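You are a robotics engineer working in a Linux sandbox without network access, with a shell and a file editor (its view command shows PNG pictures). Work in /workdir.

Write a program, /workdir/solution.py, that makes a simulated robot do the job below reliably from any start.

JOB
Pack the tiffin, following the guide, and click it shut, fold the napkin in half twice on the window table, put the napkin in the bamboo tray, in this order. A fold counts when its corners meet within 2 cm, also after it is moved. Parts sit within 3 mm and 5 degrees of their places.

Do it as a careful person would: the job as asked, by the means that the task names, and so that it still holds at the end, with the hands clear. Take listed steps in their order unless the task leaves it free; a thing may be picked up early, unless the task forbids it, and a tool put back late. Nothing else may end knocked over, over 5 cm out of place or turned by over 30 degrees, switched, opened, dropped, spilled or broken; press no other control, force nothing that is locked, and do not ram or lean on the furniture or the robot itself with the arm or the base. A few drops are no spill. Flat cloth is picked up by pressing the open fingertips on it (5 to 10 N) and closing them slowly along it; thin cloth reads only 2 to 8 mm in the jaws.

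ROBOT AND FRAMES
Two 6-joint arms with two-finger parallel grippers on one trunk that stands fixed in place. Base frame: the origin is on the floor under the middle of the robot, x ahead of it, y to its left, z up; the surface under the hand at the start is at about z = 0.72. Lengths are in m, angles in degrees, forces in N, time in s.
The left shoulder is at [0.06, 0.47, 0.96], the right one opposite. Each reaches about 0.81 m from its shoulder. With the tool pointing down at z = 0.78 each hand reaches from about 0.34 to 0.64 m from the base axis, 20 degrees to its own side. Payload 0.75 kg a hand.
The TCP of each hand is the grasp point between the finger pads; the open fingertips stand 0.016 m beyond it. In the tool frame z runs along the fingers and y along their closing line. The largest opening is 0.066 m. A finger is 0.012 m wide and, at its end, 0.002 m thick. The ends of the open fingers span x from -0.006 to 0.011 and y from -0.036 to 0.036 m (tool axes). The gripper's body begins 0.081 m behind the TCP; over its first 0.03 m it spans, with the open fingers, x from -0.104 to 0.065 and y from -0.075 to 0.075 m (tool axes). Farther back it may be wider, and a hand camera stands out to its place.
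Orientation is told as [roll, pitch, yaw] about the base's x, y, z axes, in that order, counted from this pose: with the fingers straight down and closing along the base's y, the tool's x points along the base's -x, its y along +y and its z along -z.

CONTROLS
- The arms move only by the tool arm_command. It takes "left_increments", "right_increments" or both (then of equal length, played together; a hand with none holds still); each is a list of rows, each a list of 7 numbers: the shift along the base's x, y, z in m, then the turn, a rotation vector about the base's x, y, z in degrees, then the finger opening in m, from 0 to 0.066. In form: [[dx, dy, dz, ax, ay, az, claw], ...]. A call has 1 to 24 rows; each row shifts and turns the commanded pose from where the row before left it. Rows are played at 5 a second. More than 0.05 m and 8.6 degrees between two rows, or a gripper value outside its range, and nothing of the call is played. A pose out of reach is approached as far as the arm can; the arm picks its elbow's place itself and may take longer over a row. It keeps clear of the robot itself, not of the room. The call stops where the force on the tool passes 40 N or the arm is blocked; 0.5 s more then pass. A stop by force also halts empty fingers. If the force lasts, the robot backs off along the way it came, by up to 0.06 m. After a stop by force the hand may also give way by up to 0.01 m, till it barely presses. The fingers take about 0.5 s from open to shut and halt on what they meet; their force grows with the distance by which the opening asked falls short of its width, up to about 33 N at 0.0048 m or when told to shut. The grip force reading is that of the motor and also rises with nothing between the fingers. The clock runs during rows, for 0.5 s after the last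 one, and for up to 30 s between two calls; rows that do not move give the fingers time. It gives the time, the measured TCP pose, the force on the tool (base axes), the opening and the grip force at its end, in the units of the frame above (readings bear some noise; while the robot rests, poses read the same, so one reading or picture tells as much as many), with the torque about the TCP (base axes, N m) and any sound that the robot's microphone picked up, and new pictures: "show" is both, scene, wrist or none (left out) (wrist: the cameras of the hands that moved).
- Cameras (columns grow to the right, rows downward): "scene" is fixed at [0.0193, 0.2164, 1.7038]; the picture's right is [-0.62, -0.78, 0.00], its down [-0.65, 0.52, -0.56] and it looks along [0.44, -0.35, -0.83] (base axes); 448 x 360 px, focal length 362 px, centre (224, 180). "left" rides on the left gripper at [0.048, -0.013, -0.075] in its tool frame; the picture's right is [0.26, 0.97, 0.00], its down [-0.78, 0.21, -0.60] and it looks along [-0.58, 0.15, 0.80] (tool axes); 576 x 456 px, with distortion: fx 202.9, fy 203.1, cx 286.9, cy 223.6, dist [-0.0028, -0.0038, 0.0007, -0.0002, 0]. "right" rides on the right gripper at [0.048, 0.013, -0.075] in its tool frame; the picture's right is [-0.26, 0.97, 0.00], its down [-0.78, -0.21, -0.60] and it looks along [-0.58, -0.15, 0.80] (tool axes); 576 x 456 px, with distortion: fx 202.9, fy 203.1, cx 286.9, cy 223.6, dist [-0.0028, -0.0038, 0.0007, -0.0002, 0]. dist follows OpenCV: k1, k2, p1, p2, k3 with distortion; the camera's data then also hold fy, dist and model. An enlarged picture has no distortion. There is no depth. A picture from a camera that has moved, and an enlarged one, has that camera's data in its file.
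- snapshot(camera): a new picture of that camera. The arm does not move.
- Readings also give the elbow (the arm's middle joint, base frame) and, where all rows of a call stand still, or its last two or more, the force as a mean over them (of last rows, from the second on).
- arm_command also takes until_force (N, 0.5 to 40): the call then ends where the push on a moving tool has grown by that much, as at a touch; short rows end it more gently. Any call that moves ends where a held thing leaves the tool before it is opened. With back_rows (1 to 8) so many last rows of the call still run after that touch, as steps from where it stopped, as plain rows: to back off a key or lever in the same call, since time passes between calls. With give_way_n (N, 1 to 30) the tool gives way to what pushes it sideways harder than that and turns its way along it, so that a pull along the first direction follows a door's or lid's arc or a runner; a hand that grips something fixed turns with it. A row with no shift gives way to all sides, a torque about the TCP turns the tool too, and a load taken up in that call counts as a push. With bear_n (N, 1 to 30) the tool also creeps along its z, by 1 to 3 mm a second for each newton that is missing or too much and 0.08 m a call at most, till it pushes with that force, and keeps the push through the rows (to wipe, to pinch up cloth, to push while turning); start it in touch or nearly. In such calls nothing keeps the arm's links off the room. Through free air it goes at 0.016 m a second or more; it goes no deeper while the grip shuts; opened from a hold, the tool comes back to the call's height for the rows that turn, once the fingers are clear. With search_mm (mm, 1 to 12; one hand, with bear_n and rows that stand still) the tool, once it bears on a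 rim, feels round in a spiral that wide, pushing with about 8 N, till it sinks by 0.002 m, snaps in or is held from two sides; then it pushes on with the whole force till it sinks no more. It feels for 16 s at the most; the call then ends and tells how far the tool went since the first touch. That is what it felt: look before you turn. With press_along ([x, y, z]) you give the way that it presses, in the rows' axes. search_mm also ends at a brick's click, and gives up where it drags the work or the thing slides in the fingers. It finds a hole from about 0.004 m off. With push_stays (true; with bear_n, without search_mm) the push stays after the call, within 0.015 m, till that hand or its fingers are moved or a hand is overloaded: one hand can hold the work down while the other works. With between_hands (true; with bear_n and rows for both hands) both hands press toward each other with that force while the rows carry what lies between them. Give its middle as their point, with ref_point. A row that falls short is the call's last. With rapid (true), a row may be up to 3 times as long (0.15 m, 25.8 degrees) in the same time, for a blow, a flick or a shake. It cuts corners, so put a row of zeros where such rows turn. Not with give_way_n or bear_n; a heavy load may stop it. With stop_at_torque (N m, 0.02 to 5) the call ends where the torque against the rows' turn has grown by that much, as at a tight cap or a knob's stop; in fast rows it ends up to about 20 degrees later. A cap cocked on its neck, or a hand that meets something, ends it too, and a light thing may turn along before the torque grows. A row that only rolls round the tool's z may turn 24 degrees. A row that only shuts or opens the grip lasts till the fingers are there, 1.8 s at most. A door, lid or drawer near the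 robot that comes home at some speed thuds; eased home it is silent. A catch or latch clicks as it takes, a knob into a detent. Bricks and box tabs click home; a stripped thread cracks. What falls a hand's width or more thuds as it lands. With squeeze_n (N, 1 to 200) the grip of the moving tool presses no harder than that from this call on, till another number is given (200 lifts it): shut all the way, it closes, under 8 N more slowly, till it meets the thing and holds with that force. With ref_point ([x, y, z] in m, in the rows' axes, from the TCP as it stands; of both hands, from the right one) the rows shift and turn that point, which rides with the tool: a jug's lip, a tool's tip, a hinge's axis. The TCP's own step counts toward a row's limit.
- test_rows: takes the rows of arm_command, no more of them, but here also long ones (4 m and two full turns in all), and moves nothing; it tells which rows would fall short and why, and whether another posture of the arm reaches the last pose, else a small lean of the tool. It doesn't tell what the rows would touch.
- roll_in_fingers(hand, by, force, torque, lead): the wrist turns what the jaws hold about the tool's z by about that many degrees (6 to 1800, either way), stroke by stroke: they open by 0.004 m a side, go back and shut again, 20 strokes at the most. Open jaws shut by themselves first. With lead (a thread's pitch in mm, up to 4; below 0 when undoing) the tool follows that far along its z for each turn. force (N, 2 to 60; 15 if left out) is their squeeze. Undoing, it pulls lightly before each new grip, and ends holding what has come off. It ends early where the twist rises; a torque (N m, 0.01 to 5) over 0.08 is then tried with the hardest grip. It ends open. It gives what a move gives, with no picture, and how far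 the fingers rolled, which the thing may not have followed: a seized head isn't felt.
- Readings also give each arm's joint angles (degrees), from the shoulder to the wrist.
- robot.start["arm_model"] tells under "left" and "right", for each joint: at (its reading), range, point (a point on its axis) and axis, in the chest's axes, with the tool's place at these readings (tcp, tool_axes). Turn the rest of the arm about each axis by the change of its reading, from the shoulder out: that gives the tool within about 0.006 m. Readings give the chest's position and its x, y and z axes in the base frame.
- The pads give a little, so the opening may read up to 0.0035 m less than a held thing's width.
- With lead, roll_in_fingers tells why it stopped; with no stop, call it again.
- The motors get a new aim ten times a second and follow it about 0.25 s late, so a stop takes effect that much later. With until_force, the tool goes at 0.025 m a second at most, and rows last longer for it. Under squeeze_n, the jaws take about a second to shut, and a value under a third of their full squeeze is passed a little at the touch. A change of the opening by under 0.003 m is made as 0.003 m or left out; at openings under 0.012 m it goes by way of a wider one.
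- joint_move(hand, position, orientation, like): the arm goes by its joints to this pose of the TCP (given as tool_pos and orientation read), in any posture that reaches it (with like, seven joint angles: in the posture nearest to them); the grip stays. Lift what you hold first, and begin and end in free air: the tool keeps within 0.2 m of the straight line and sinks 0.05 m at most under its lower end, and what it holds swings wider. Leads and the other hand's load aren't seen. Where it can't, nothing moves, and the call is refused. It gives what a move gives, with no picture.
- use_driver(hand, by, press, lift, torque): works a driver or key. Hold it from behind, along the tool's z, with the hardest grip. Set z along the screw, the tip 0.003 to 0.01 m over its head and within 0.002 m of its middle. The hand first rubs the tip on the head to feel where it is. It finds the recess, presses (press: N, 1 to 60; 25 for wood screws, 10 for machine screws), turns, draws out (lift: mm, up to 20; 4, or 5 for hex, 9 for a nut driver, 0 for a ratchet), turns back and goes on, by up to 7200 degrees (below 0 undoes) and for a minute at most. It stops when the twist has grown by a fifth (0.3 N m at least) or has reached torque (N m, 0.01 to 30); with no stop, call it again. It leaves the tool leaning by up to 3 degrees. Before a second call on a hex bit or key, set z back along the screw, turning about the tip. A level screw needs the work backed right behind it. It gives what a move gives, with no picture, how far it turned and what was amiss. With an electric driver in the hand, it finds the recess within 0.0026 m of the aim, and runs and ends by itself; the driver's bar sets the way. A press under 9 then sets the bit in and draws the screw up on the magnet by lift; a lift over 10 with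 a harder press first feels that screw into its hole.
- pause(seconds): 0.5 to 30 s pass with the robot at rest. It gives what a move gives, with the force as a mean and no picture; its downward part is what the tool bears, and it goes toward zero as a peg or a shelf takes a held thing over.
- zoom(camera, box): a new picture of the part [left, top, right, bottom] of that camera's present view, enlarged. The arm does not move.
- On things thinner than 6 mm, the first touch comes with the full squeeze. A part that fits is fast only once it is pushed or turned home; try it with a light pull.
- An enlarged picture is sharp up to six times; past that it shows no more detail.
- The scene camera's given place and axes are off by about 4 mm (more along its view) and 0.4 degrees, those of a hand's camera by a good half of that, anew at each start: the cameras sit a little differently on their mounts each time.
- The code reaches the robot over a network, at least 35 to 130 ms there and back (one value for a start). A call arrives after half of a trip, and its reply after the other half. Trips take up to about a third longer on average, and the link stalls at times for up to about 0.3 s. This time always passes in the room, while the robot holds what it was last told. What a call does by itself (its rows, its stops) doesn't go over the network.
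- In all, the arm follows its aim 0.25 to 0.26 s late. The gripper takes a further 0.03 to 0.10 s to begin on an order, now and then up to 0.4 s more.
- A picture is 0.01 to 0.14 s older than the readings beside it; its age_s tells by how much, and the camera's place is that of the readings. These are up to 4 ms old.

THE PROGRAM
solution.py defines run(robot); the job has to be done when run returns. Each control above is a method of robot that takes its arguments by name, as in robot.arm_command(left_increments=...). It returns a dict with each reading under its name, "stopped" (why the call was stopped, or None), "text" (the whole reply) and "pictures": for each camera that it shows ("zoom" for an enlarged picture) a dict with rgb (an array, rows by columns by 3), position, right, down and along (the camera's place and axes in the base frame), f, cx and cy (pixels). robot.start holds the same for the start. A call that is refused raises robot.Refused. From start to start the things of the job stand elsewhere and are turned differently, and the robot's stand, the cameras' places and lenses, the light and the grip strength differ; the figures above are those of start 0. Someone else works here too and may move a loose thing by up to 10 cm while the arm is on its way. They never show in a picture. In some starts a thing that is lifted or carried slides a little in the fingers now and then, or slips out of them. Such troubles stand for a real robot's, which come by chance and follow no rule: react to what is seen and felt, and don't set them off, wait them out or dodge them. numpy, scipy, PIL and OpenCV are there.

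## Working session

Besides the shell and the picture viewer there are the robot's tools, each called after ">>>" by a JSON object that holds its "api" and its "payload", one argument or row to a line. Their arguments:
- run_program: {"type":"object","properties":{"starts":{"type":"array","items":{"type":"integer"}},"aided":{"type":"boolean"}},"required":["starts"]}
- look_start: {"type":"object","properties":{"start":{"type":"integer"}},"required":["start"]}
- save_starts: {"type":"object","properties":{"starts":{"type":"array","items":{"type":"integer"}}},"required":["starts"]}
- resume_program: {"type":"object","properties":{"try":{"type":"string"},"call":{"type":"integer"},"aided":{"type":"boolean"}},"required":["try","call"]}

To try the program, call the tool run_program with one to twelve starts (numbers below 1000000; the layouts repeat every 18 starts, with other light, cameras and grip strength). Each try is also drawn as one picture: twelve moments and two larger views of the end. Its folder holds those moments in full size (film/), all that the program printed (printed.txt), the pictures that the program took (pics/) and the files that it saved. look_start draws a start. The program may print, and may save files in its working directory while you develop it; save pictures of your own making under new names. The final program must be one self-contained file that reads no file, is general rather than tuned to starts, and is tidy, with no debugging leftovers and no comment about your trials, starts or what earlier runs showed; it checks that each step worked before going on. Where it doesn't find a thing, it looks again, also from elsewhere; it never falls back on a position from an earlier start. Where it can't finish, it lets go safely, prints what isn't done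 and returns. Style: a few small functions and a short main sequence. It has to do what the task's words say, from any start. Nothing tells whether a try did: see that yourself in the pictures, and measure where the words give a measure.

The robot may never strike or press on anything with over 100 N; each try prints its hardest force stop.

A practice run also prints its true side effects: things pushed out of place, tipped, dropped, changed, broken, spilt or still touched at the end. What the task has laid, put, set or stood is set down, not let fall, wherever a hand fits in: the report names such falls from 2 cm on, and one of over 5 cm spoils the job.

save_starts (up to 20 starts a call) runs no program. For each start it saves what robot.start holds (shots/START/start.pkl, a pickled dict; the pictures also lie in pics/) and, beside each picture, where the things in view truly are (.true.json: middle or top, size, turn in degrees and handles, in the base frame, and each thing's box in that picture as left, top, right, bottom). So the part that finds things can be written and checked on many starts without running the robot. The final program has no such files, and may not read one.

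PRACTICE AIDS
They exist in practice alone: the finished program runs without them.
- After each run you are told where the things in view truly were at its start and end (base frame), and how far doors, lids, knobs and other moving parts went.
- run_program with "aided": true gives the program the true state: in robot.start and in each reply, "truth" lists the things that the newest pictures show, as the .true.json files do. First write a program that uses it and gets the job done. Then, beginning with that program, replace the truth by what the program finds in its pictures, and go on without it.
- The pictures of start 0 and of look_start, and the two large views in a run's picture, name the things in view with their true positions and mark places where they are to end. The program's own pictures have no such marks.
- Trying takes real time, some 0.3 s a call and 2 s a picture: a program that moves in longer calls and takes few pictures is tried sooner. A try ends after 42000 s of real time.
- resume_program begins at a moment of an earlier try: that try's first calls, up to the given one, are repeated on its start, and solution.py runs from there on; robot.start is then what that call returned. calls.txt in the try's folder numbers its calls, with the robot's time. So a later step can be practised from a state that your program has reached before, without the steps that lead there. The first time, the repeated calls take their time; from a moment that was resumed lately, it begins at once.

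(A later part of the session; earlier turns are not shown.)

View /workdir/runs/163_start49/m.png

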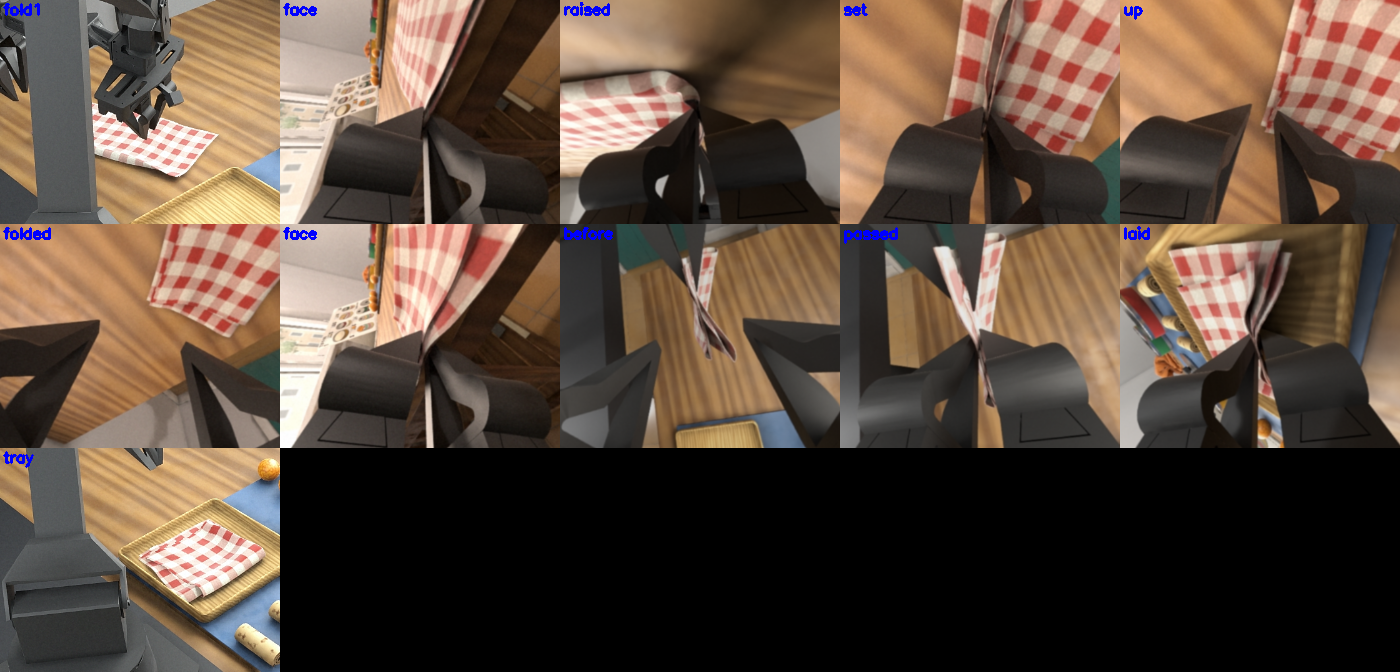

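View /workdir/runs/163_start50/m.png

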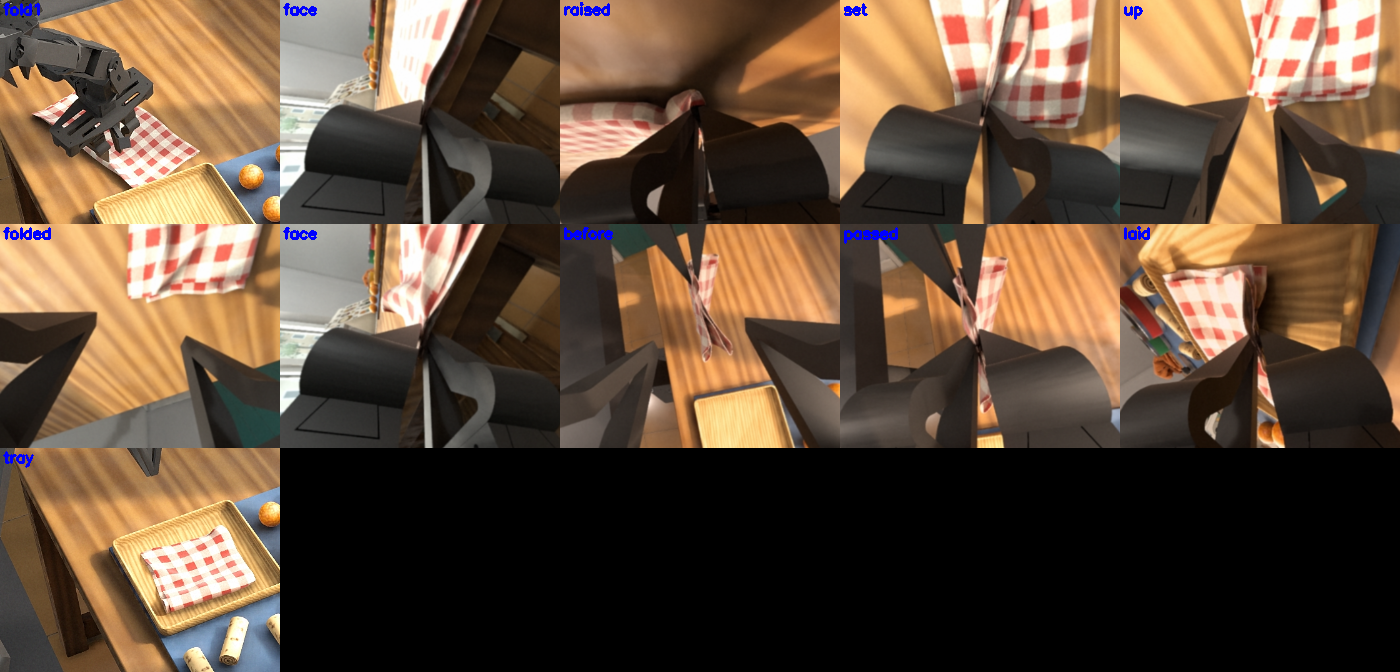

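```bash
cd /workdir && cat callof.py; cat t_common.py; ls t6*.py t7*.py; cat t63.py; cat var.txt from.txt
```

```text
import sys,pickle
def callof(run,tag,back=0):
    L=pickle.load(open('runs/%s/state.pkl'%run,'rb'))['log']; k=[i for i,e in enumerate(L) if e['tag']==tag][0] if not tag.isdigit() else int(tag)
    C=[l.split() for l in open('runs/%s/calls.txt'%run) if l[0].isdigit()]
    S=[int(c[0]) for i,c in enumerate(C) if c[3]=='snapshot' and not (i+1<len(C) and C[i+1][3]=='zoom' and C[i-1][3]=='snapshot')]
    return S[len(S)-len(L)+k-back]
if __name__=='__main__':
    for r in sys.argv[3:]: print(r,callof(r,sys.argv[1],int(sys.argv[2])))

import pickle, os
np.set_printoptions(suppress=True,precision=3,linewidth=200)
NAME={'laddoo sweet':'laddoo','roti roll':'roti','red tiffin tin':'red tin','green tiffin tin':'green tin','yellow rice tin':'yellow tin','tiffin lid':'lid','bamboo tray':'tray'}
D=np.radians
class Dev:
    def __init__(s,robot,state=None):
        s.robot=robot; s.T=[]; s.log=[]; s.last=''
        if hasattr(robot,'arm_command'):
            inner=robot.arm_command
            def logged(**o):
                r=inner(**o); odd=[l for l in r['text'].split('\n') if l.strip() and not l.startswith(('left_','right_','chest','t:','heard: snap','left joints allow','right joints allow','stops so far'))]
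                if odd and odd[0][:25]!=s.last and 'joint 2 at its end' not in odd[0]: print('  !! t=%.1f'%r['t'],[l[:110] for l in odd])
                s.last=odd[0][:25] if odd else s.last
                return r
            robot.arm_command=logged
        if state:
            st=pickle.load(open(state,'rb')); now=robot.start; robot.start=dict(now,arm_model=st['model']); s.T=st['T']; s.board=st['board']
        s.R,s.L=Arm(robot,'right'),Arm(robot,'left'); s.note(robot.start)
        if state: s.R.offsets,s.R.mount=st['R']; s.L.offsets,s.L.mount=st['L']; s.R.opening=st.get('opening',OPEN)
    def note(s,r):
        new=r.get('truth',[]); s.T=[o for o in s.T if o['name'] not in [n['name'] for n in new]]+new
    def look(s,arm=None,tag=''):
        arm=arm or s.R; r=s.robot.snapshot(camera=arm.side); s.note(r); s.log.append(dict(tag=tag,side=arm.side,q=arm.q.copy(),width=arm.width,pic=r['pictures'][arm.side],truth=r.get('truth'))); return View(r['pictures'][arm.side],arm)
    def scene(s,P=None,half=0.1):
        if P is None: r=s.robot.snapshot(camera='scene')
        else:
            s.sv=v=View(s.robot.snapshot(camera='scene')['pictures']['scene']) if not hasattr(s,'sv') else s.sv; u=v.project(np.array(P)); h=half*v.f/np.linalg.norm(v.pos-P)
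            r=s.robot.zoom(camera='scene',box=[max(0,u[0]-h*1.25),max(0,u[1]-h),min(448,u[0]+h*1.25),min(360,u[1]+h)])
        s.note(r); return r
    def true(s,name): return [o for o in s.T if name in (NAME.get(o['name']),o['name']) and o['name']!='tray']
    def show(s,name): print('   truth',name,[(o['centre'],o.get('yaw'),o.get('tilt')) for o in s.true(name)])
    def thing(s,o):
        tb=s.true('blue board')[0]; k=NAME[o['name']]
        p=on_board(s.board,(at(o['centre'],0)-at(tb['centre'],0))@turn(D(tb['yaw']+90)*UP)); p[2]=o['foot_top_z'][0]+SHAPES[k].height
        return Thing(k,p,D(o['yaw']+90))
    def calib(s):
        R=s.R; b=find_board([View(s.robot.start['pictures']['scene'])]); V=[]
        for dx,dy,z,yaw,lean,w in [(0.02,0.17,0.98,0,-15,.066),(0.02,-0.12,0.98,0,-15,.04),(-0.03,-0.12,0.92,-70,0,.066),(-0.03,-0.02,0.92,-100,0,.04),(-0.05,0.05,0.92,80,0,.066),(0.02,0.2,0.9,20,0,.04)]:
            R.opening=w; R.move(at(b[:2]+[dx,dy],z),hand_pose(D(yaw),D(lean),D(yaw))); V.append(s.look(tag='survey'))
        s.board=calibrate(V,b); s.V=V
    def st(s,tag='',arm=None):
        A=arm or s.R; r=A.reply; print(tag,'pos',(A.pos*1e3).round(1),'tilt',np.degrees(A.rot[:2,2]).round(1),'F',A.force,'w',A.width,'gf',r[A.side+'_grip_force'],r['stopped'],[l for l in r['text'].split('\n') if not l.startswith(('left','right','chest','t:'))])
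    def save(s):
        pickle.dump(dict(model=s.robot.start['arm_model'],T=s.T,board=s.board if hasattr(s,'board') else None,R=(s.R.offsets,s.R.mount),L=(s.L.offsets,s.L.mount),log=s.log,opening=s.R.opening),open('state.pkl','wb'))
def corners(d):
    return np.array(d.true('napkin')[0]['own_corners'])
def nap(d,tag=''):
    if not d.true('napkin'): return
    o=d.true('napkin')[0]; print('   nap',tag,(np.array(o['own_corners'])*1e3).round().astype(int).tolist(),o['top_z'],o['lies_open'])
def calibL(d):
    L,R=d.L,d.R; V=list(d.V)
    for x,y,z,yaw in [(0.36,0.0,0.9,-90),(0.36,0.04,0.92,40)]:
        R.move(*R.reaching(np.array([x,y,z]),hand_pose(D(yaw)))); V.append(d.look(R,tag='right'))
    R.move(np.array([.3,-.42,.95]),hand_pose(0))
    for x,y,z,yaw,lean,w in [(0.36,0.02,0.96,-90,0,.066),(0.45,0.06,0.9,-120,0,.04),(0.33,-0.06,0.92,-50,15,.066),(0.33,0.08,0.95,0,0,.04),(0.38,0.12,0.86,70,0,.066)]:
        L.opening=w; L.move(np.array([x,y,z]),hand_pose(D(yaw),D(lean),D(yaw))); V.append(d.look(L,tag='left'))
    d.board=calibrate(V,d.board)
def mine(d,p):
    tb=d.true('blue board')[0]; p=np.array(p,float)
    return on_board(d.board,(p-at(tb['centre'],0))@turn(D(tb['yaw']+90)*UP))

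def P(x,y,z): return np.array([x,y,z],float)
X,Y=P(1,0,0),P(0,1,0)
def shot(d,tag,pic=True):
    if pic: d.scene(P(.38,-.05,.75),.25)
    nap(d,tag); print('     L',(d.L.tip*1e3).round(),d.L.width,'R',(d.R.tip*1e3).round(),d.R.width,d.L.reply['stopped'] or d.R.reply['stopped'] or '')
def hook(d):
    def look(arm):
        v=d.look(arm); nap(d); return v
    globals()['look']=look
DRY=bool(os.environ.get('DRY'))
t6.py
t60.py
t61.py
t62.py
t63.py
t7.py
t70.py
t71.py
def run(robot):
    d=resumed(robot,open('/workdir/from.txt').read().strip()); L,R=d.L,d.R; d.stage=2
    try:
        view=d.look(L); globals()['overhang']=lambda *a:find_corner(view,at(L.tip,TABLE_Z),D(-87),-1)
        second_fold(L,R,None,d.board[0]-TABLE_EDGE)
    except Trouble as e: print('TROUBLE',e)
    finally: d.save()
[{}]
160_start37
```

```bash
cd /workdir && cat off.py; ls f2 | head -50 | tr '\n' ' '; ls runs/16[23]*/state.pkl | wc -l; df -h /workdir | tail -1
```

```text
import pickle, numpy as np, cv2
exec(open('lib.py').read()); exec(open('t_common.py').read())
from mont import mont
class FakeRobot:
    def __init__(s,start): s.start=start
def load(f,start=0,sel=slice(0,70)):
    st=pickle.load(open(f,'rb')); s0=pickle.load(open(f'shots/{start%18}/start.pkl','rb')); s0['arm_model']=st['model']
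    d=Dev(FakeRobot(s0),f); d.views=[]
    for e in st['log'][sel]:
        A=d.R if e['side']=='right' else d.L; A.q=e['q']; A.width=e['width']; v=View(e['pic'],A); v.tag=e['tag']; v.truth=e['truth']; d.views.append(v)
    return d
def draw(v,pts,col=(0,255,0),im=None,r=2):
    im=np.uint8(np.clip(v.rgb,0,255)).copy() if im is None else im
    for p in v.project(np.array(pts,float).reshape(-1,3)):
        if abs(p).max()<2000: cv2.circle(im,tuple(np.int32(p*16)),r*16,col,1,cv2.LINE_AA,4)
    return im
def ortho(v,c,half,z=0.721,cell=0.0005,pts=()):
    P=Plan(c[:2],half,cell); im,seen=P.lay(v,v.rgb,z); im=np.uint8(np.clip(im,0,255)).copy()
    for p in pts:
        u=(np.array(p[:2])-P.xy[0,0])/cell; cv2.drawMarker(im,(int(round(u[1])),int(round(u[0]))),(0,255,0),cv2.MARKER_CROSS,9,1)
    return im[::-1,::-1].copy()
def showcloth(v,c,half=.16,pts=()):
    C=Cloth([v],c,half); im=ortho(v,c,half,z=.722,cell=.001)[::-1,::-1].copy()
    im[~C.mask]//=2
    for p in C.rim: u=np.int32(np.round((p-C.plan.xy[0,0])/.001)); im[u[0],u[1]]=(0,255,255)
    for p in pts:
        if p is not None: u=(p[:2]-C.plan.xy[0,0])/.001; cv2.circle(im,(int(round(u[1])),int(round(u[0]))),3,(0,0,255),-1)
    return im[::-1,::-1].copy()
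152_start11.pkl 152_start14.pkl 152_start23.pkl 152_start26.pkl 152_start3.pkl 152_start7.pkl 153_start1.pkl 153_start10.pkl 153_start15.pkl 153_start17.pkl 153_start6.pkl 157_start30.pkl 157_start31.pkl 157_start32.pkl 157_start36.pkl 157_start39.pkl 157_start41.pkl 157_start44.pkl 160_start37.pkl 160_start40.pkl 160_start42.pkl 160_start43.pkl 160_start45.pkl 160_start46.pkl 160_start51.pkl 160_start52.pkl 162_start53.pkl 162_start54.pkl 162_start55.pkl 162_start56.pkl 162_start57.pkl 20
/dev/vda        252G   13G   69G  16% /
```

```bash
cd /workdir && cat > an56.py <<'E'
from off import *
import glob,sys,re
ims=[]
for f in sorted(sum([glob.glob('runs/%s_start*/state.pkl'%r) for r in sys.argv[1:]],[])):
    t=open(f.replace('state.pkl','printed.txt')).read(); m=re.search(r'face \S+ (\S+) back.*? w([\d.]+) far .*?far .*?far (\S+) (-?\d+) d\d+ moved (\S+) b\d+ set (\S+) up (\S+)',t)
    if not m or '162_start61' in f: continue
    tags=[e['tag'] for e in pickle.load(open(f,'rb'))['log']]; k=tags.index('set')
    d=load(f,0,slice(k-1,k+3)); far=at(np.array(eval(m[3]))/1e3,.72); way=D(int(m[4])); B=np.array([heading(way),heading(way+np.pi/2)])[:,:2]
    v=d.views[2]; top=weave(v,beside(far,way,-.055,.05),way)
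    print(f[5:8]+f[14:].split('/')[0].rjust(3),m[1],m[2],'moved',(B@eval(m[5])).round(),'top%+.0f'%np.degrees(top-way),m[7])
    im=ortho(d.views[3],beside(far,way,-.055,.06),.1,z=.724,cell=.001); im=cv2.warpAffine(im,cv2.getRotationMatrix2D((100,100),-np.degrees(way),1),(200,200)); cv2.putText(im,f[5:8]+f[14:16],(3,14),0,.5,(0,0,255),2); ims.append(im)
ims+=[ims[0]*0]*6; cv2.imwrite('a.png',np.vstack([np.hstack(ims[6*i:6*i+6]) for i in range((len(ims)-1)//6)])[...,::-1])
E
python3 an56.py 162 163
```

```text
162 53 [16,16] 2.0 moved [ 3. -1.] top-1 [[-3,9,0],[-1,8,0]]
162 54 [15,16] 1.8 moved [9. 3.] top+7 [[-11,8,0],[-4,2,1]]
162 55 [16,15] 2.0 moved [2. 3.] top+10 [[-1,3,2],[9,3,2]]
162 56 [10,12] 1.9 moved [ 2. -2.] top+7 [[-6,11,0],[-2,5,1]]
162 57 [19,19] 2.2 moved [1. 5.] top+20 [[1,3,2],[6,-2,2]]
162 59 [14,16] 2.0 moved [ 7. -0.] top+11 [[-11,9,0],[-7,6,0]]
162 60 [14,16] 2.1 moved [5. 3.] top+7 [[15,-5,7],[25,-10,-1]]
162 62 [16,16] 2.1 moved [5. 4.] top+2 [[12,-2,0],[24,-4,-1]]
163 48 [16,17] 2.8 moved [ 5. -0.] top+7 [[0,14,0],[1,9,0]]
163 49 [15,13] 1.9 moved [10. -1.] top-1 [[0,-1,3],[1,7,2]]
163 50 [18,17] 2.0 moved [-6.  7.] top+20 [[16,-10,0],[23,-9,-1]]
163 58 [15,8] 2.0 moved [-1.  0.] top+4 [[-2,-11,3],[-2,6,3]]
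163 60 [15,16] 2.1 moved [ 7. -1.] top+1 [[-7,9,0],[-1,7,0]]
163 61 [15,17] 2.4 moved [ 8. -3.] top-2 [[-4,9,0],[-2,7,0]]
163 62 [17,17] 2.1 moved [3. 5.] top+13 [[1,2,1],[4,-1,1]]
163 63 [17,18] 1.9 moved [ 6. -3.] top+0 [[-5,5,0],[-2,-1,1]]
163 64 [14,15] 2.0 moved [ 7. -1.] top+0 [[-5,10,1],[-3,4,1]]
163 65 [14,14] 2.1 moved [4. 0.] top+11 [[6,2,1],[4,4,1]]
```

View /workdir/a.png

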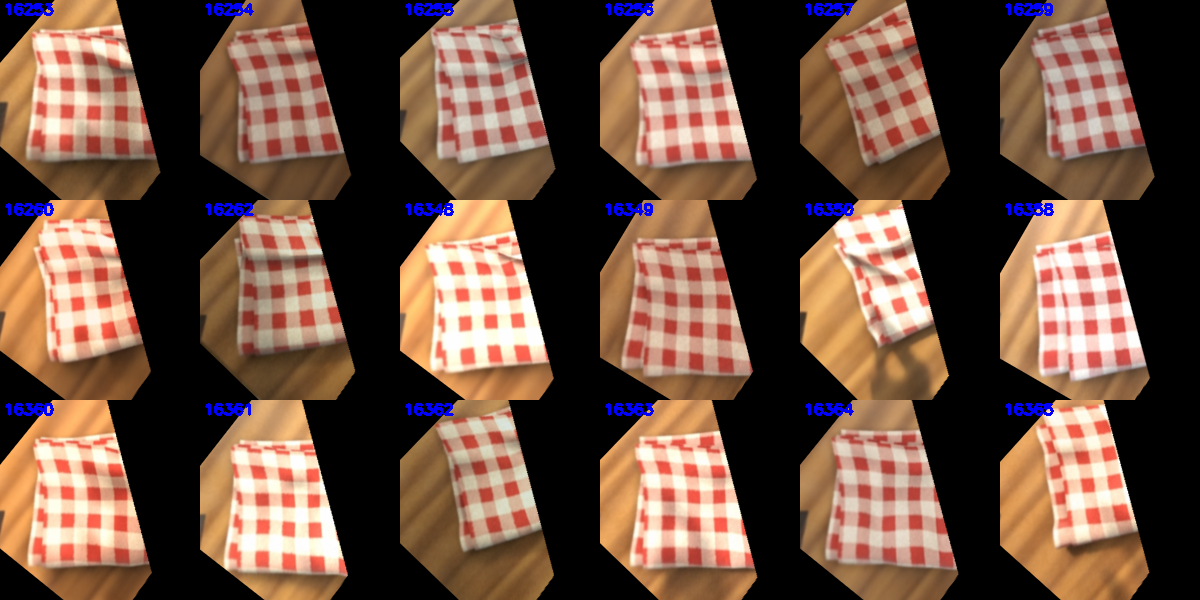

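```bash
cd /workdir && cp src/70_napkin* old/70_napkin_P.py && python3 - <<'E'
import glob,re
f=glob.glob('src/70_napkin*')[0]; s=open(f).read()
a=s.index('def smooth('); b=s.index('def second_fold(')
s=s[:a]+s[b:]
s=s.replace("    smooth(left, beside(far, way, -0.048, 0.018), way)\n","")
s=s.replace("""    left.opening = OPEN
    left.move(*left.reaching(far + 0.075 * UP, hand_pose(way + np.pi / 2)))
    DEBUG("folded\"""","""    left.move(*left.reaching(left.tip + 0.05 * UP, hand_pose(way + np.pi / 2)))
    DEBUG("folded\"""")
s=s.replace("settle(hem_poses(left, right, spot + height * UP, way, lean), 0.002 + height / 20)","settle(hem_poses(left, right, spot + height * UP, way - LAG, lean), 0.002 + height / 20)")
s=s.replace("STUB, INSET, SPAN =","LAG = 0.12                                     # the hem's turn that keeps the right hand behind, and the open side taut\nSTUB, INSET, SPAN =")
open(f,'w').write(s)
E
cat > t72.py <<'E'
def run(robot):
    d=resumed(robot,open('/workdir/from.txt').read().strip()); L,R=d.L,d.R; d.stage=2; L.opening=R.opening=0.
    try:
        d.look(L); d.look(R); DEBUG('back',0,SECOND_WAY)
        far,way=lay_over(L,R,SECOND_WAY); slip_out((L,R),way); DEBUG('up',L,way)
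        print('top%+.0f'%np.degrees(weave(d.look(L),beside(far,way,-.055,.05),way)-way))
        R.move(*R.reaching(R.tip+.06*UP+.08*heading(way-.5),R.rot)); L.opening=OPEN; L.move(*L.reaching(beside(far,way,-.06,.1)+.13*UP,hand_pose(way+np.pi/2))); DEBUG('folded',far,way)
    except Trouble as e: print('TROUBLE',e)
    finally: d.save()
E
cat t_common.py t_h.py t72.py > t.py; ./build.sh t.py; python3 callof.py raised 0 163_start50 162_start60 163_start48 162_start62; echo 163_start50 > from.txt; echo '[dict(LAG=.12),dict(LAG=.24)]' > var.txt; echo 0 > k.txt
```

```text
163_start50 201
162_start60 602
163_start48 171
162_start62 599
```

>>> {"api": "resume_program", "payload": {
  "try": "163_start50",
  "call": 201,
  "aided": true
}}

```text
start 50: the program ran to its end; ended at 338 s after 25 calls; force stops 0; side effects: none; picture: runs/164_start50/film.png
truly, at the start (base frame, m): yellow rice tin middle [0.58, -0.415, 0.752], turned -90.0 degrees; roti roll middle [0.344, -0.415, 0.739], turned 0.0 degrees; roti roll middle [0.401, -0.389, 0.739], turned -38.0 degrees; roti roll middle [0.464, -0.415, 0.739], turned 0.0 degrees; laddoo sweet middle [0.551, -0.205, 0.747], turned -90.0 degrees; laddoo sweet middle [0.551, -0.28, 0.747], turned -90.0 degrees; laddoo sweet middle [0.622, -0.187, 0.747], turned -172.0 degrees; laddoo sweet middle [0.607, -0.252, 0.747], turned 122.0 degrees; red tiffin tin middle [0.385, -0.552, 0.752], turned -90.0 degrees; green tiffin tin middle [0.47, -0.678, 0.755], turned -90.0 degrees; tiffin lid middle [0.57, -0.565, 0.744], turned -90.0 degrees; napkin middle [0.516, 0.141, 0.72], its own corners [[0.357, 0.246, 0.721], [0.407, -0.009, 0.721], [0.666, 0.039, 0.721], [0.615, 0.294, 0.722]], 100%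 lying open; window table top [0.655, -0.4, 0.72], turned -90.0 degrees; tray top [0.417, -0.242, 0.733], turned -90.0 degrees; bamboo tray middle [0.417, -0.242, 0.739], turned -90.0 degrees; blue board middle [0.485, -0.44, 0.724], turned -90.0 degrees
truly, at the end (base frame, m): yellow rice tin middle [0.58, -0.415, 0.752], turned -90.0 degrees; roti roll middle [0.344, -0.415, 0.739], turned 0.0 degrees; roti roll middle [0.401, -0.389, 0.739], turned -38.0 degrees; roti roll middle [0.464, -0.415, 0.739], turned 0.0 degrees; laddoo sweet middle [0.551, -0.205, 0.747], turned -90.0 degrees; laddoo sweet middle [0.551, -0.28, 0.747], turned -90.0 degrees; laddoo sweet middle [0.622, -0.187, 0.747], turned -172.0 degrees; laddoo sweet middle [0.607, -0.252, 0.747], turned 122.0 degrees; red tiffin tin middle [0.385, -0.552, 0.752], turned -90.0 degrees; green tiffin tin middle [0.47, -0.678, 0.755], turned -90.0 degrees; tiffin lid middle [0.57, -0.565, 0.744], turned -90.0 degrees; napkin middle [0.386, 0.116, 0.726], its own corners [[0.465, 0.129, 0.723], [0.461, 0.146, 0.721], [0.464, 0.147, 0.722], [0.466, 0.125, 0.723]], 26% lying open; tray top [0.417, -0.242, 0.733], turned -90.0 degrees; bamboo tray middle [0.417, -0.242, 0.739], turned -90.0 degrees; blue board middle [0.485, -0.44, 0.724], turned -90.0 degrees
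back [[1,-3],[2,3]] far [461,155] -50 d107 far [460,153] -48 d82 far [455,149] -48 d47 moved [3,0] b17 set [[-13,-1,15],[-12,-6,21]] up [[16,-15,2],[18,-13,1]] top+14

  F2 [[15,-10,1],[18,-12,1]] MAX 22
```

>>> {"api": "resume_program", "payload": {
  "try": "163_start50",
  "call": 201,
  "aided": true
}}

```text
start 50: the program ran to its end; ended at 339 s after 26 calls; force stops 0; side effects: none; picture: runs/165_start50/film.png
truly, at the start (base frame, m): yellow rice tin middle [0.58, -0.415, 0.752], turned -90.0 degrees; roti roll middle [0.344, -0.415, 0.739], turned 0.0 degrees; roti roll middle [0.401, -0.389, 0.739], turned -38.0 degrees; roti roll middle [0.464, -0.415, 0.739], turned 0.0 degrees; laddoo sweet middle [0.551, -0.205, 0.747], turned -90.0 degrees; laddoo sweet middle [0.551, -0.28, 0.747], turned -90.0 degrees; laddoo sweet middle [0.622, -0.187, 0.747], turned -172.0 degrees; laddoo sweet middle [0.607, -0.252, 0.747], turned 122.0 degrees; red tiffin tin middle [0.385, -0.552, 0.752], turned -90.0 degrees; green tiffin tin middle [0.47, -0.678, 0.755], turned -90.0 degrees; tiffin lid middle [0.57, -0.565, 0.744], turned -90.0 degrees; napkin middle [0.516, 0.141, 0.72], its own corners [[0.357, 0.246, 0.721], [0.407, -0.009, 0.721], [0.666, 0.039, 0.721], [0.615, 0.294, 0.722]], 100% lying open; window table top [0.655, -0.4, 0.72], turned -90.0 degrees; tray top [0.417, -0.242, 0.733], turned -90.0 degrees; bamboo tray middle [0.417, -0.242, 0.739], turned -90.0 degrees; blue board middle [0.485, -0.44, 0.724], turned -90.0 degrees
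truly, at the end (base frame, m): yellow rice tin middle [0.58, -0.415, 0.752], turned -90.0 degrees; roti roll middle [0.344, -0.415, 0.739], turned 0.0 degrees; roti roll middle [0.401, -0.389, 0.739], turned -38.0 degrees; roti roll middle [0.464, -0.415, 0.739], turned 0.0 degrees; laddoo sweet middle [0.551, -0.205, 0.747], turned -90.0 degrees; laddoo sweet middle [0.551, -0.28, 0.747], turned -90.0 degrees; laddoo sweet middle [0.622, -0.187, 0.747], turned -172.0 degrees; laddoo sweet middle [0.607, -0.252, 0.747], turned 122.0 degrees; red tiffin tin middle [0.385, -0.552, 0.752], turned -90.0 degrees; green tiffin tin middle [0.47, -0.678, 0.755], turned -90.0 degrees; tiffin lid middle [0.57, -0.565, 0.744], turned -90.0 degrees; napkin middle [0.384, 0.126, 0.726], its own corners [[0.463, 0.133, 0.723], [0.467, 0.146, 0.721], [0.469, 0.148, 0.722], [0.462, 0.125, 0.723]], 26% lying open; tray top [0.417, -0.242, 0.733], turned -90.0 degrees; bamboo tray middle [0.417, -0.242, 0.739], turned -90.0 degrees
back [[1,-3],[2,3]] far [462,155] -50 d107 far [462,155] -48 d80 far [451,146] -48 d48 moved [3,2] b19 set [[-10,-9,16],[-9,-15,21]] up [[7,-17,1],[12,-20,1]] top+9

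  F2 [[7,-13,1],[12,-19,1]] MAX 24
```

```bash
cd /workdir && cat > an57.py <<'E'
import pickle,sys,cv2,numpy as np
rows=[]
for r in sys.argv[1:]:
    L=pickle.load(open('runs/%s/state.pkl'%r,'rb'))['log']; k=[e['tag'] for e in L].index('set')
    rows.append(np.hstack([cv2.resize(e['pic']['rgb'][20:360,120:576],(300,224)) for e in L[k-3:k+2]]))
cv2.imwrite('a.png',np.vstack(rows)[...,::-1])
E
python3 an57.py 163_start50 164_start50 163_start48 162_start62
```

```text
(no output)
```

View /workdir/a.png

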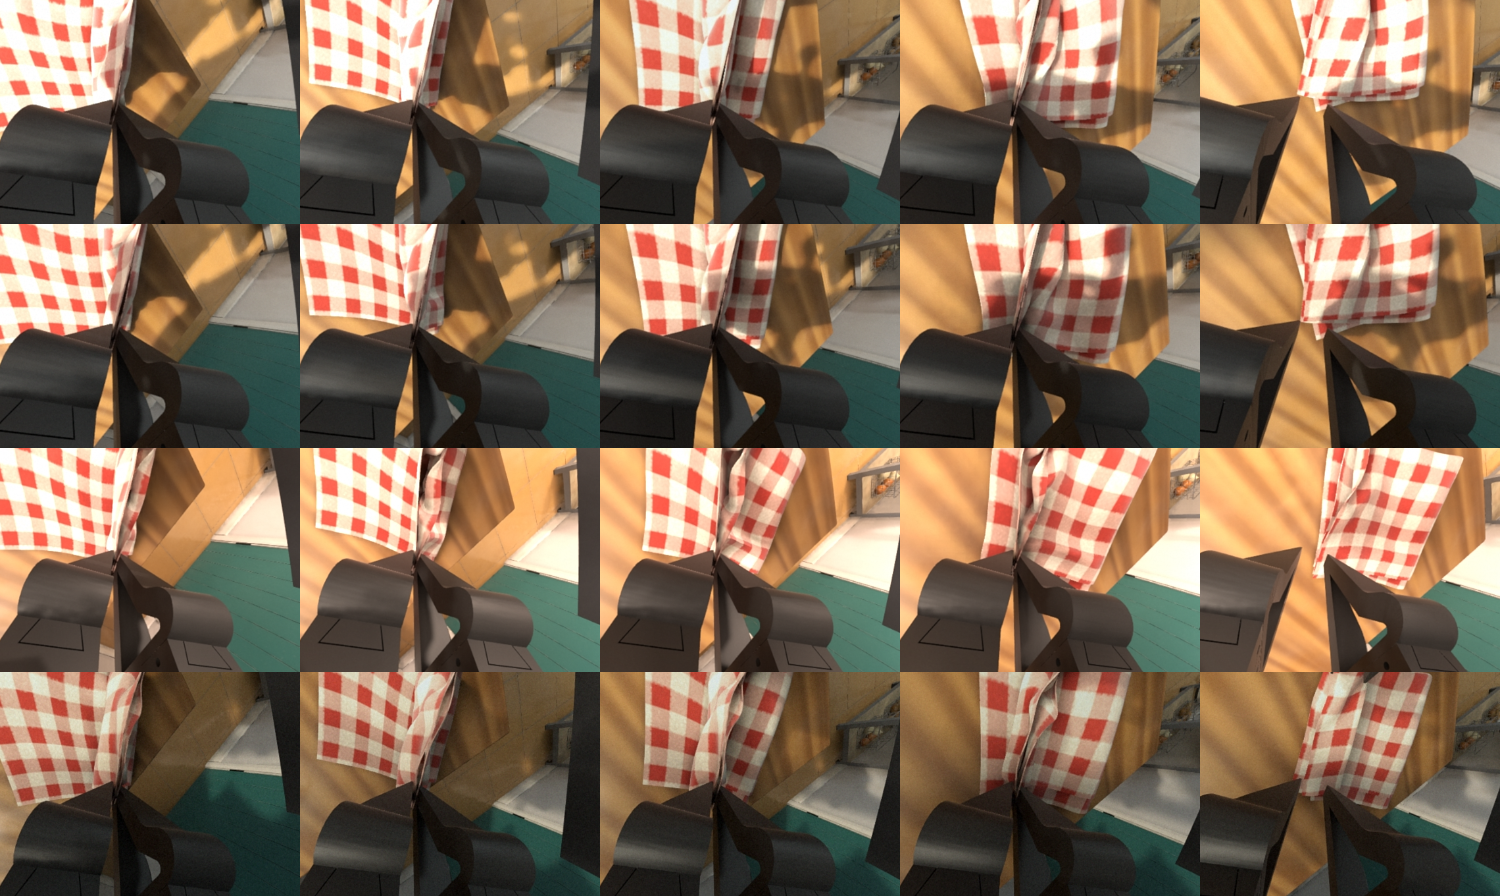

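```bash
cd /workdir && python3 - <<'E'
s=open('t72.py').read()
s=s.replace("        far,way=lay_over","""        if globals().get('WATCH'):
            inner=sweep
            def watched(ways,step=.02):
                if len(ways.get(L,[]))<4: return inner(ways,step)
                cam(L,'0'); cam(R,'0')
                for k in range(len(ways[L])):
                    inner({A:w[k:k+1] for A,w in ways.items()},step); cam(L,'L%d'%k)
                    if k in (0,2,4,5): cam(R,'R%d'%k)
            globals()['sweep']=watched
        far,way=lay_over""").replace("    try:\n","    cam=d.cam\n    try:\n",1)
open('t72.py','w').write(s)
s=open('t_h.py').read().replace("    def look(arm): return d.look(arm)","    d.cam=cam\n    def look(arm): return d.look(arm)"); open('t_h.py','w').write(s)
E
cat t_common.py t_h.py t72.py > t.py; ./build.sh t.py; echo '[dict(LAG=.06,WATCH=1,LIFT=((0,.04,-.2),(.045,.1,-.4),(.083,.156,-.3),(.115,.125,.3),(.107,.1,.6),(.08,.07,.25)))]' > var.txt; echo 0 > k.txt
```

```text
(no output)
```

>>> {"api": "resume_program", "payload": {
  "try": "163_start50",
  "call": 201,
  "aided": true
}}

```text
start 50: the program ran to its end; ended at 344 s after 40 calls; force stops 0; side effects: none; picture: runs/166_start50/film.png
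truly, at the start (base frame, m): yellow rice tin middle [0.58, -0.415, 0.752], turned -90.0 degrees; roti roll middle [0.344, -0.415, 0.739], turned 0.0 degrees; roti roll middle [0.401, -0.389, 0.739], turned -38.0 degrees; roti roll middle [0.464, -0.415, 0.739], turned 0.0 degrees; laddoo sweet middle [0.551, -0.205, 0.747], turned -90.0 degrees; laddoo sweet middle [0.551, -0.28, 0.747], turned -90.0 degrees; laddoo sweet middle [0.622, -0.187, 0.747], turned -172.0 degrees; laddoo sweet middle [0.607, -0.252, 0.747], turned 122.0 degrees; red tiffin tin middle [0.385, -0.552, 0.752], turned -90.0 degrees; green tiffin tin middle [0.47, -0.678, 0.755], turned -90.0 degrees; tiffin lid middle [0.57, -0.565, 0.744], turned -90.0 degrees; napkin middle [0.516, 0.141, 0.72], its own corners [[0.357, 0.246, 0.721], [0.407, -0.009, 0.721], [0.666, 0.039, 0.721], [0.615, 0.294, 0.722]], 100% lying open; window table top [0.655, -0.4, 0.72], turned -90.0 degrees; tray top [0.417, -0.242, 0.733], turned -90.0 degrees; bamboo tray middle [0.417, -0.242, 0.739], turned -90.0 degrees; blue board middle [0.485, -0.44, 0.724], turned -90.0 degrees
truly, at the end (base frame, m): yellow rice tin middle [0.58, -0.415, 0.752], turned -90.0 degrees; roti roll middle [0.344, -0.415, 0.739], turned 0.0 degrees; roti roll middle [0.401, -0.389, 0.739], turned -38.0 degrees; roti roll middle [0.464, -0.415, 0.739], turned 0.0 degrees; laddoo sweet middle [0.551, -0.205, 0.747], turned -90.0 degrees; laddoo sweet middle [0.551, -0.28, 0.747], turned -90.0 degrees; laddoo sweet middle [0.622, -0.187, 0.747], turned -172.0 degrees; laddoo sweet middle [0.607, -0.252, 0.747], turned 122.0 degrees; red tiffin tin middle [0.385, -0.552, 0.752], turned -90.0 degrees; green tiffin tin middle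 [0.47, -0.678, 0.755], turned -90.0 degrees; tiffin lid middle [0.57, -0.565, 0.744], turned -90.0 degrees; napkin middle [0.383, 0.121, 0.726], its own corners [[0.464, 0.113, 0.721], [0.461, 0.137, 0.721], [0.464, 0.137, 0.722], [0.462, 0.106, 0.721]], 25% lying open; tray top [0.417, -0.242, 0.733], turned -90.0 degrees; bamboo tray middle [0.417, -0.242, 0.739], turned -90.0 degrees; blue board middle [0.485, -0.44, 0.724], turned -90.0 degrees
back [[1,-3],[2,3]] far [454,145] -53 d109 far [454,146] -52 d79 far [451,143] -52 d48 moved [4,0] b16 set [[-15,3,17],[-13,-5,20]] up [[20,-14,-1],[24,-20,-1]] top+6

  F2 [[20,-14,-1],[24,-20,-1]] MAX 31
```

View /workdir/runs/166_start50/m.png

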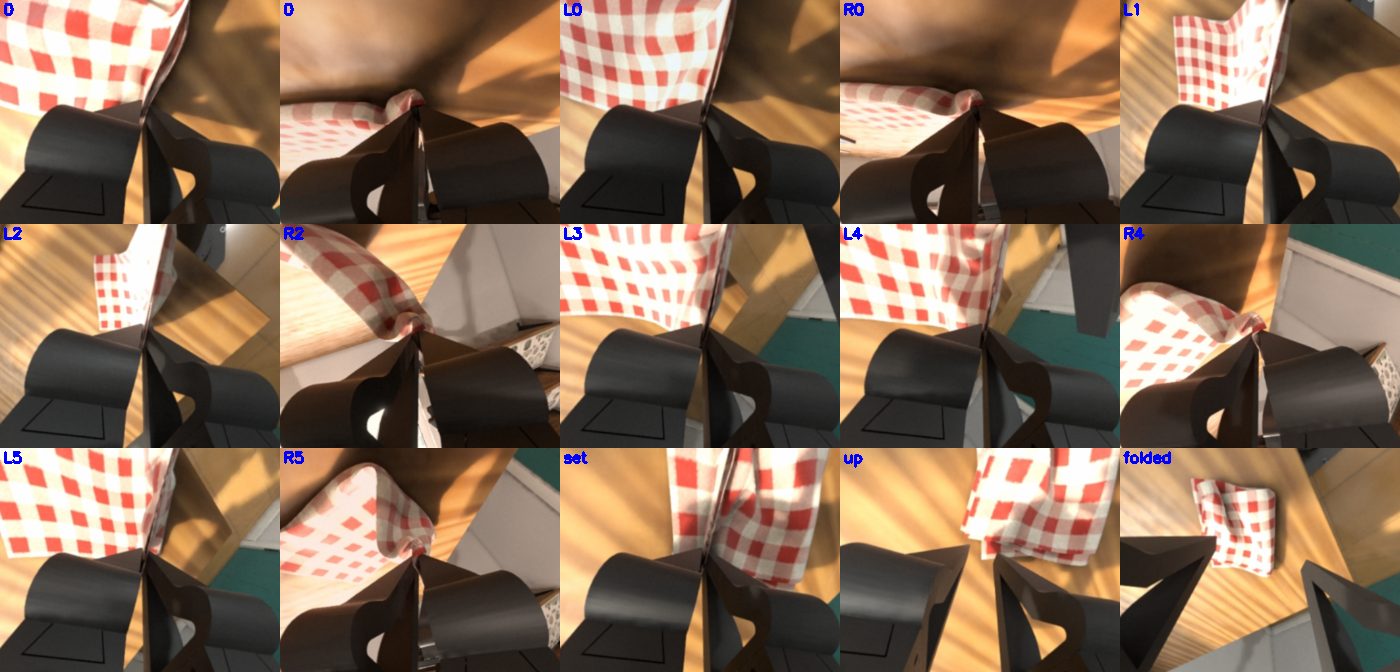

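```bash
cd /workdir && python3 - <<'E'
import glob,re
f=glob.glob('src/70_napkin*')[0]; s=open(f).read()
s=s.replace('''def hem_poses(left, right, tip, way, lean):
    """Both hands' poses on the taut hem, the left fingertips at tip: leant apart, and backward as far as the reach allows."""''','''def hem_poses(left, right, tip, way, lean, lag=0.0):
    """Both hands' poses on the taut hem, the left fingertips at tip: leant apart, and backward as far as the reach allows.

    The right hand's pinch takes up more cloth. It stays behind by the angle `lag`, which keeps the open side taut.
    """''')
s=s.replace("(SPAN + 0.01) * heading(way + np.pi / 2) + 0.002 * UP","(SPAN + 0.01) * heading(way - lag + np.pi / 2) + 0.002 * UP")
s=s.replace("for inward, height, lean in ((0, 0.07, 0.25), (INSET, 0.038, 0.31), (INSET, 0.007, 0.36)):","for inward, height, lean, lag in DESCENT:")
s=s.replace("way - LAG, lean), 0.002","way, lean, lag), 0.002")
s=re.sub(r"LAG = 0.12.*\n","",s)
s=s.replace("from the right ones\n","from the right ones\nDESCENT = ((0, 0.07, 0.25, 0.26), (INSET, 0.038, 0.31, 0.26), (INSET, 0.007, 0.36, 0.18))   # inward, height, lean, lag\n")
open(f,'w').write(s)
E
cat t_common.py t_h.py t72.py > t.py; ./build.sh t.py; echo '[{}]' > var.txt; echo 0 > k.txt
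```

```text
(no output)
```

>>> {"api": "resume_program", "payload": {
  "try": "163_start50",
  "call": 201,
  "aided": true
}}

```text
start 50: the program ran to its end; ended at 337 s after 24 calls; force stops 0; side effects: none; picture: runs/167_start50/film.png
truly, at the start (base frame, m): yellow rice tin middle [0.58, -0.415, 0.752], turned -90.0 degrees; roti roll middle [0.344, -0.415, 0.739], turned 0.0 degrees; roti roll middle [0.401, -0.389, 0.739], turned -38.0 degrees; roti roll middle [0.464, -0.415, 0.739], turned 0.0 degrees; laddoo sweet middle [0.551, -0.205, 0.747], turned -90.0 degrees; laddoo sweet middle [0.551, -0.28, 0.747], turned -90.0 degrees; laddoo sweet middle [0.622, -0.187, 0.747], turned -172.0 degrees; laddoo sweet middle [0.607, -0.252, 0.747], turned 122.0 degrees; red tiffin tin middle [0.385, -0.552, 0.752], turned -90.0 degrees; green tiffin tin middle [0.47, -0.678, 0.755], turned -90.0 degrees; tiffin lid middle [0.57, -0.565, 0.744], turned -90.0 degrees; napkin middle [0.516, 0.141, 0.72], its own corners [[0.357, 0.246, 0.721], [0.407, -0.009, 0.721], [0.666, 0.039, 0.721], [0.615, 0.294, 0.722]], 100% lying open; window table top [0.655, -0.4, 0.72], turned -90.0 degrees; tray top [0.417, -0.242, 0.733], turned -90.0 degrees; bamboo tray middle [0.417, -0.242, 0.739], turned -90.0 degrees; blue board middle [0.485, -0.44, 0.724], turned -90.0 degrees
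truly, at the end (base frame, m): yellow rice tin middle [0.58, -0.415, 0.752], turned -90.0 degrees; roti roll middle [0.344, -0.415, 0.739], turned 0.0 degrees; roti roll middle [0.401, -0.389, 0.739], turned -38.0 degrees; roti roll middle [0.464, -0.415, 0.739], turned 0.0 degrees; laddoo sweet middle [0.551, -0.205, 0.747], turned -90.0 degrees; laddoo sweet middle [0.551, -0.28, 0.747], turned -90.0 degrees; laddoo sweet middle [0.622, -0.187, 0.747], turned -172.0 degrees; laddoo sweet middle [0.607, -0.252, 0.747], turned 122.0 degrees; red tiffin tin middle [0.385, -0.552, 0.752], turned -90.0 degrees; green tiffin tin middle [0.47, -0.678, 0.755], turned -90.0 degrees; tiffin lid middle [0.57, -0.565, 0.744], turned -90.0 degrees; napkin middle [0.391, 0.125, 0.726], its own corners [[0.466, 0.141, 0.724], [0.47, 0.151, 0.721], [0.473, 0.153, 0.722], [0.47, 0.137, 0.723]], 26% lying open; tray top [0.417, -0.242, 0.733], turned -90.0 degrees; bamboo tray middle [0.417, -0.242, 0.739], turned -90.0 degrees
back [[1,-3],[2,3]] far [462,155] -50 d108 far [461,154] -48 d81 far [460,154] -48 d48 moved [8,1] b17 set [[-18,0,15],[-15,-4,21]] up [[6,-16,2],[10,-13,1]] top+17

  F2 [[4,-11,2],[10,-11,1]] MAX 16
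```

```bash
cd /workdir && python3 - <<'E'
s=open('t72.py').read()
s=s.replace("slip_out((L,R),way); DEBUG('up',L,way)","""V=globals().get('REL',0)
        if V==0: slip_out((L,R),way)
        if V==1:
            play({L:[[0]*7]*4},**LIGHT_PRESS,push_stays=True); slip_out([R],way); DEBUG('up',L,way); lift_off([L],.003); print('z%.0f'%(L.tip[2]*1e3-720),end=' '); slip_out([L],way)
        if V==2:
            for opening,ahead,rise in ((.008,.003,.006),(.024,.012,.012),(.024,.004,.02)):
                R.opening=opening; R.move(R.pos+ahead*heading(way)+rise*UP,step=.005)
            DEBUG('up',L,way); slip_out([L],way)
        DEBUG('up',L,way)""")
open('t72.py','w').write(s)
E
cat t_common.py t_h.py t72.py > t.py; ./build.sh t.py; echo '[dict(REL=1),dict(REL=2)]' > var.txt; echo 0 > k.txt
```

```text
(no output)
```

>>> {"api": "resume_program", "payload": {
  "try": "163_start50",
  "call": 201,
  "aided": true
}}

```text
start 50: the program ran to its end; ended at 344 s after 31 calls; force stops 0; side effects: none; picture: runs/168_start50/film.png
truly, at the start (base frame, m): yellow rice tin middle [0.58, -0.415, 0.752], turned -90.0 degrees; roti roll middle [0.344, -0.415, 0.739], turned 0.0 degrees; roti roll middle [0.401, -0.389, 0.739], turned -38.0 degrees; roti roll middle [0.464, -0.415, 0.739], turned 0.0 degrees; laddoo sweet middle [0.551, -0.205, 0.747], turned -90.0 degrees; laddoo sweet middle [0.551, -0.28, 0.747], turned -90.0 degrees; laddoo sweet middle [0.622, -0.187, 0.747], turned -172.0 degrees; laddoo sweet middle [0.607, -0.252, 0.747], turned 122.0 degrees; red tiffin tin middle [0.385, -0.552, 0.752], turned -90.0 degrees; green tiffin tin middle [0.47, -0.678, 0.755], turned -90.0 degrees; tiffin lid middle [0.57, -0.565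, 0.744], turned -90.0 degrees; napkin middle [0.516, 0.141, 0.72], its own corners [[0.357, 0.246, 0.721], [0.407, -0.009, 0.721], [0.666, 0.039, 0.721], [0.615, 0.294, 0.722]], 100% lying open; window table top [0.655, -0.4, 0.72], turned -90.0 degrees; tray top [0.417, -0.242, 0.733], turned -90.0 degrees; bamboo tray middle [0.417, -0.242, 0.739], turned -90.0 degrees; blue board middle [0.485, -0.44, 0.724], turned -90.0 degrees
truly, at the end (base frame, m): yellow rice tin middle [0.58, -0.415, 0.752], turned -90.0 degrees; roti roll middle [0.344, -0.415, 0.739], turned 0.0 degrees; roti roll middle [0.401, -0.389, 0.739], turned -38.0 degrees; roti roll middle [0.464, -0.415, 0.739], turned 0.0 degrees; laddoo sweet middle [0.551, -0.205, 0.747], turned -90.0 degrees; laddoo sweet middle [0.551, -0.28, 0.747], turned -90.0 degrees; laddoo sweet middle [0.622, -0.187, 0.747], turned -172.0 degrees; laddoo sweet middle [0.607, -0.252, 0.747], turned 122.0 degrees; red tiffin tin middle [0.385, -0.552, 0.752], turned -90.0 degrees; green tiffin tin middle [0.47, -0.678, 0.755], turned -90.0 degrees; tiffin lid middle [0.57, -0.565, 0.744], turned -90.0 degrees; napkin middle [0.395, 0.148, 0.725], its own corners [[0.482, 0.171, 0.721], [0.474, 0.158, 0.721], [0.477, 0.16, 0.722], [0.482, 0.16, 0.723]], 27% lying open; tray top [0.417, -0.242, 0.733], turned -90.0 degrees; bamboo tray middle [0.417, -0.242, 0.739], turned -90.0 degrees
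back [[1,-3],[2,3]] far [461,155] -49 d108 far [461,156] -48 d81 far [460,155] -48 d48 moved [7,3] b17 set [[-16,1,17],[-14,-3,21]] up [[-15,4,16],[-14,-3,21]] z11 up [[-4,13,-1],[4,5,1]] top+15

  F2 [[-4,13,-1],[4,5,1]] MAX 15
```

>>> {"api": "resume_program", "payload": {
  "try": "163_start50",
  "call": 201,
  "aided": true
}}

```text
start 50: the program ran to its end; ended at 342 s after 30 calls; force stops 0; side effects: none; picture: runs/169_start50/film.png
truly, at the start (base frame, m): yellow rice tin middle [0.58, -0.415, 0.752], turned -90.0 degrees; roti roll middle [0.344, -0.415, 0.739], turned 0.0 degrees; roti roll middle [0.401, -0.389, 0.739], turned -38.0 degrees; roti roll middle [0.464, -0.415, 0.739], turned 0.0 degrees; laddoo sweet middle [0.551, -0.205, 0.747], turned -90.0 degrees; laddoo sweet middle [0.551, -0.28, 0.747], turned -90.0 degrees; laddoo sweet middle [0.622, -0.187, 0.747], turned -172.0 degrees; laddoo sweet middle [0.607, -0.252, 0.747], turned 122.0 degrees; red tiffin tin middle [0.385, -0.552, 0.752], turned -90.0 degrees; green tiffin tin middle [0.47, -0.678, 0.755], turned -90.0 degrees; tiffin lid middle [0.57, -0.565, 0.744], turned -90.0 degrees; napkin middle [0.516, 0.141, 0.72], its own corners [[0.357, 0.246, 0.721], [0.407, -0.009, 0.721], [0.666, 0.039, 0.721], [0.615, 0.294, 0.722]], 100% lying open; window table top [0.655, -0.4, 0.72], turned -90.0 degrees; tray top [0.417, -0.242, 0.733], turned -90.0 degrees; bamboo tray middle [0.417, -0.242, 0.739], turned -90.0 degrees; blue board middle [0.485, -0.44, 0.724], turned -90.0 degrees
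truly, at the end (base frame, m): yellow rice tin middle [0.58, -0.415, 0.752], turned -90.0 degrees; roti roll middle [0.344, -0.415, 0.739], turned 0.0 degrees; roti roll middle [0.401, -0.389, 0.739], turned -38.0 degrees; roti roll middle [0.464, -0.415, 0.739], turned 0.0 degrees; laddoo sweet middle [0.551, -0.205, 0.747], turned -90.0 degrees; laddoo sweet middle [0.551, -0.28, 0.747], turned -90.0 degrees; laddoo sweet middle [0.622, -0.187, 0.747], turned -172.0 degrees; laddoo sweet middle [0.607, -0.252, 0.747], turned 122.0 degrees; red tiffin tin middle [0.385, -0.552, 0.752], turned -90.0 degrees; green tiffin tin middle [0.47, -0.678, 0.755], turned -90.0 degrees; tiffin lid middle [0.57, -0.565, 0.744], turned -90.0 degrees; napkin middle [0.394, 0.147, 0.725], its own corners [[0.48, 0.17, 0.722], [0.475, 0.159, 0.721], [0.478, 0.161, 0.722], [0.479, 0.16, 0.723]], 27% lying open; tray top [0.417, -0.242, 0.733], turned -90.0 degrees; bamboo tray middle [0.417, -0.242, 0.739], turned -90.0 degrees
back [[1,-3],[2,3]] far [461,155] -49 d108 far [462,155] -48 d81 far [460,155] -48 d48 moved [8,4] b17 set [[-17,0,16],[-14,-5,22]] up [[-17,5,17],[-14,-1,23]] up [[-5,9,0],[2,2,1]] top+16

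  F2 [[-5,9,0],[2,2,1]] MAX 12
```

```bash
cd /workdir && python3 -c "
import cv2,numpy as np
cv2.imwrite('a.png',np.vstack([cv2.imread('runs/%d_start50/m.png'%k)[:,:1120] for k in (167,168,169)]))"
```

```text
(no output)
```

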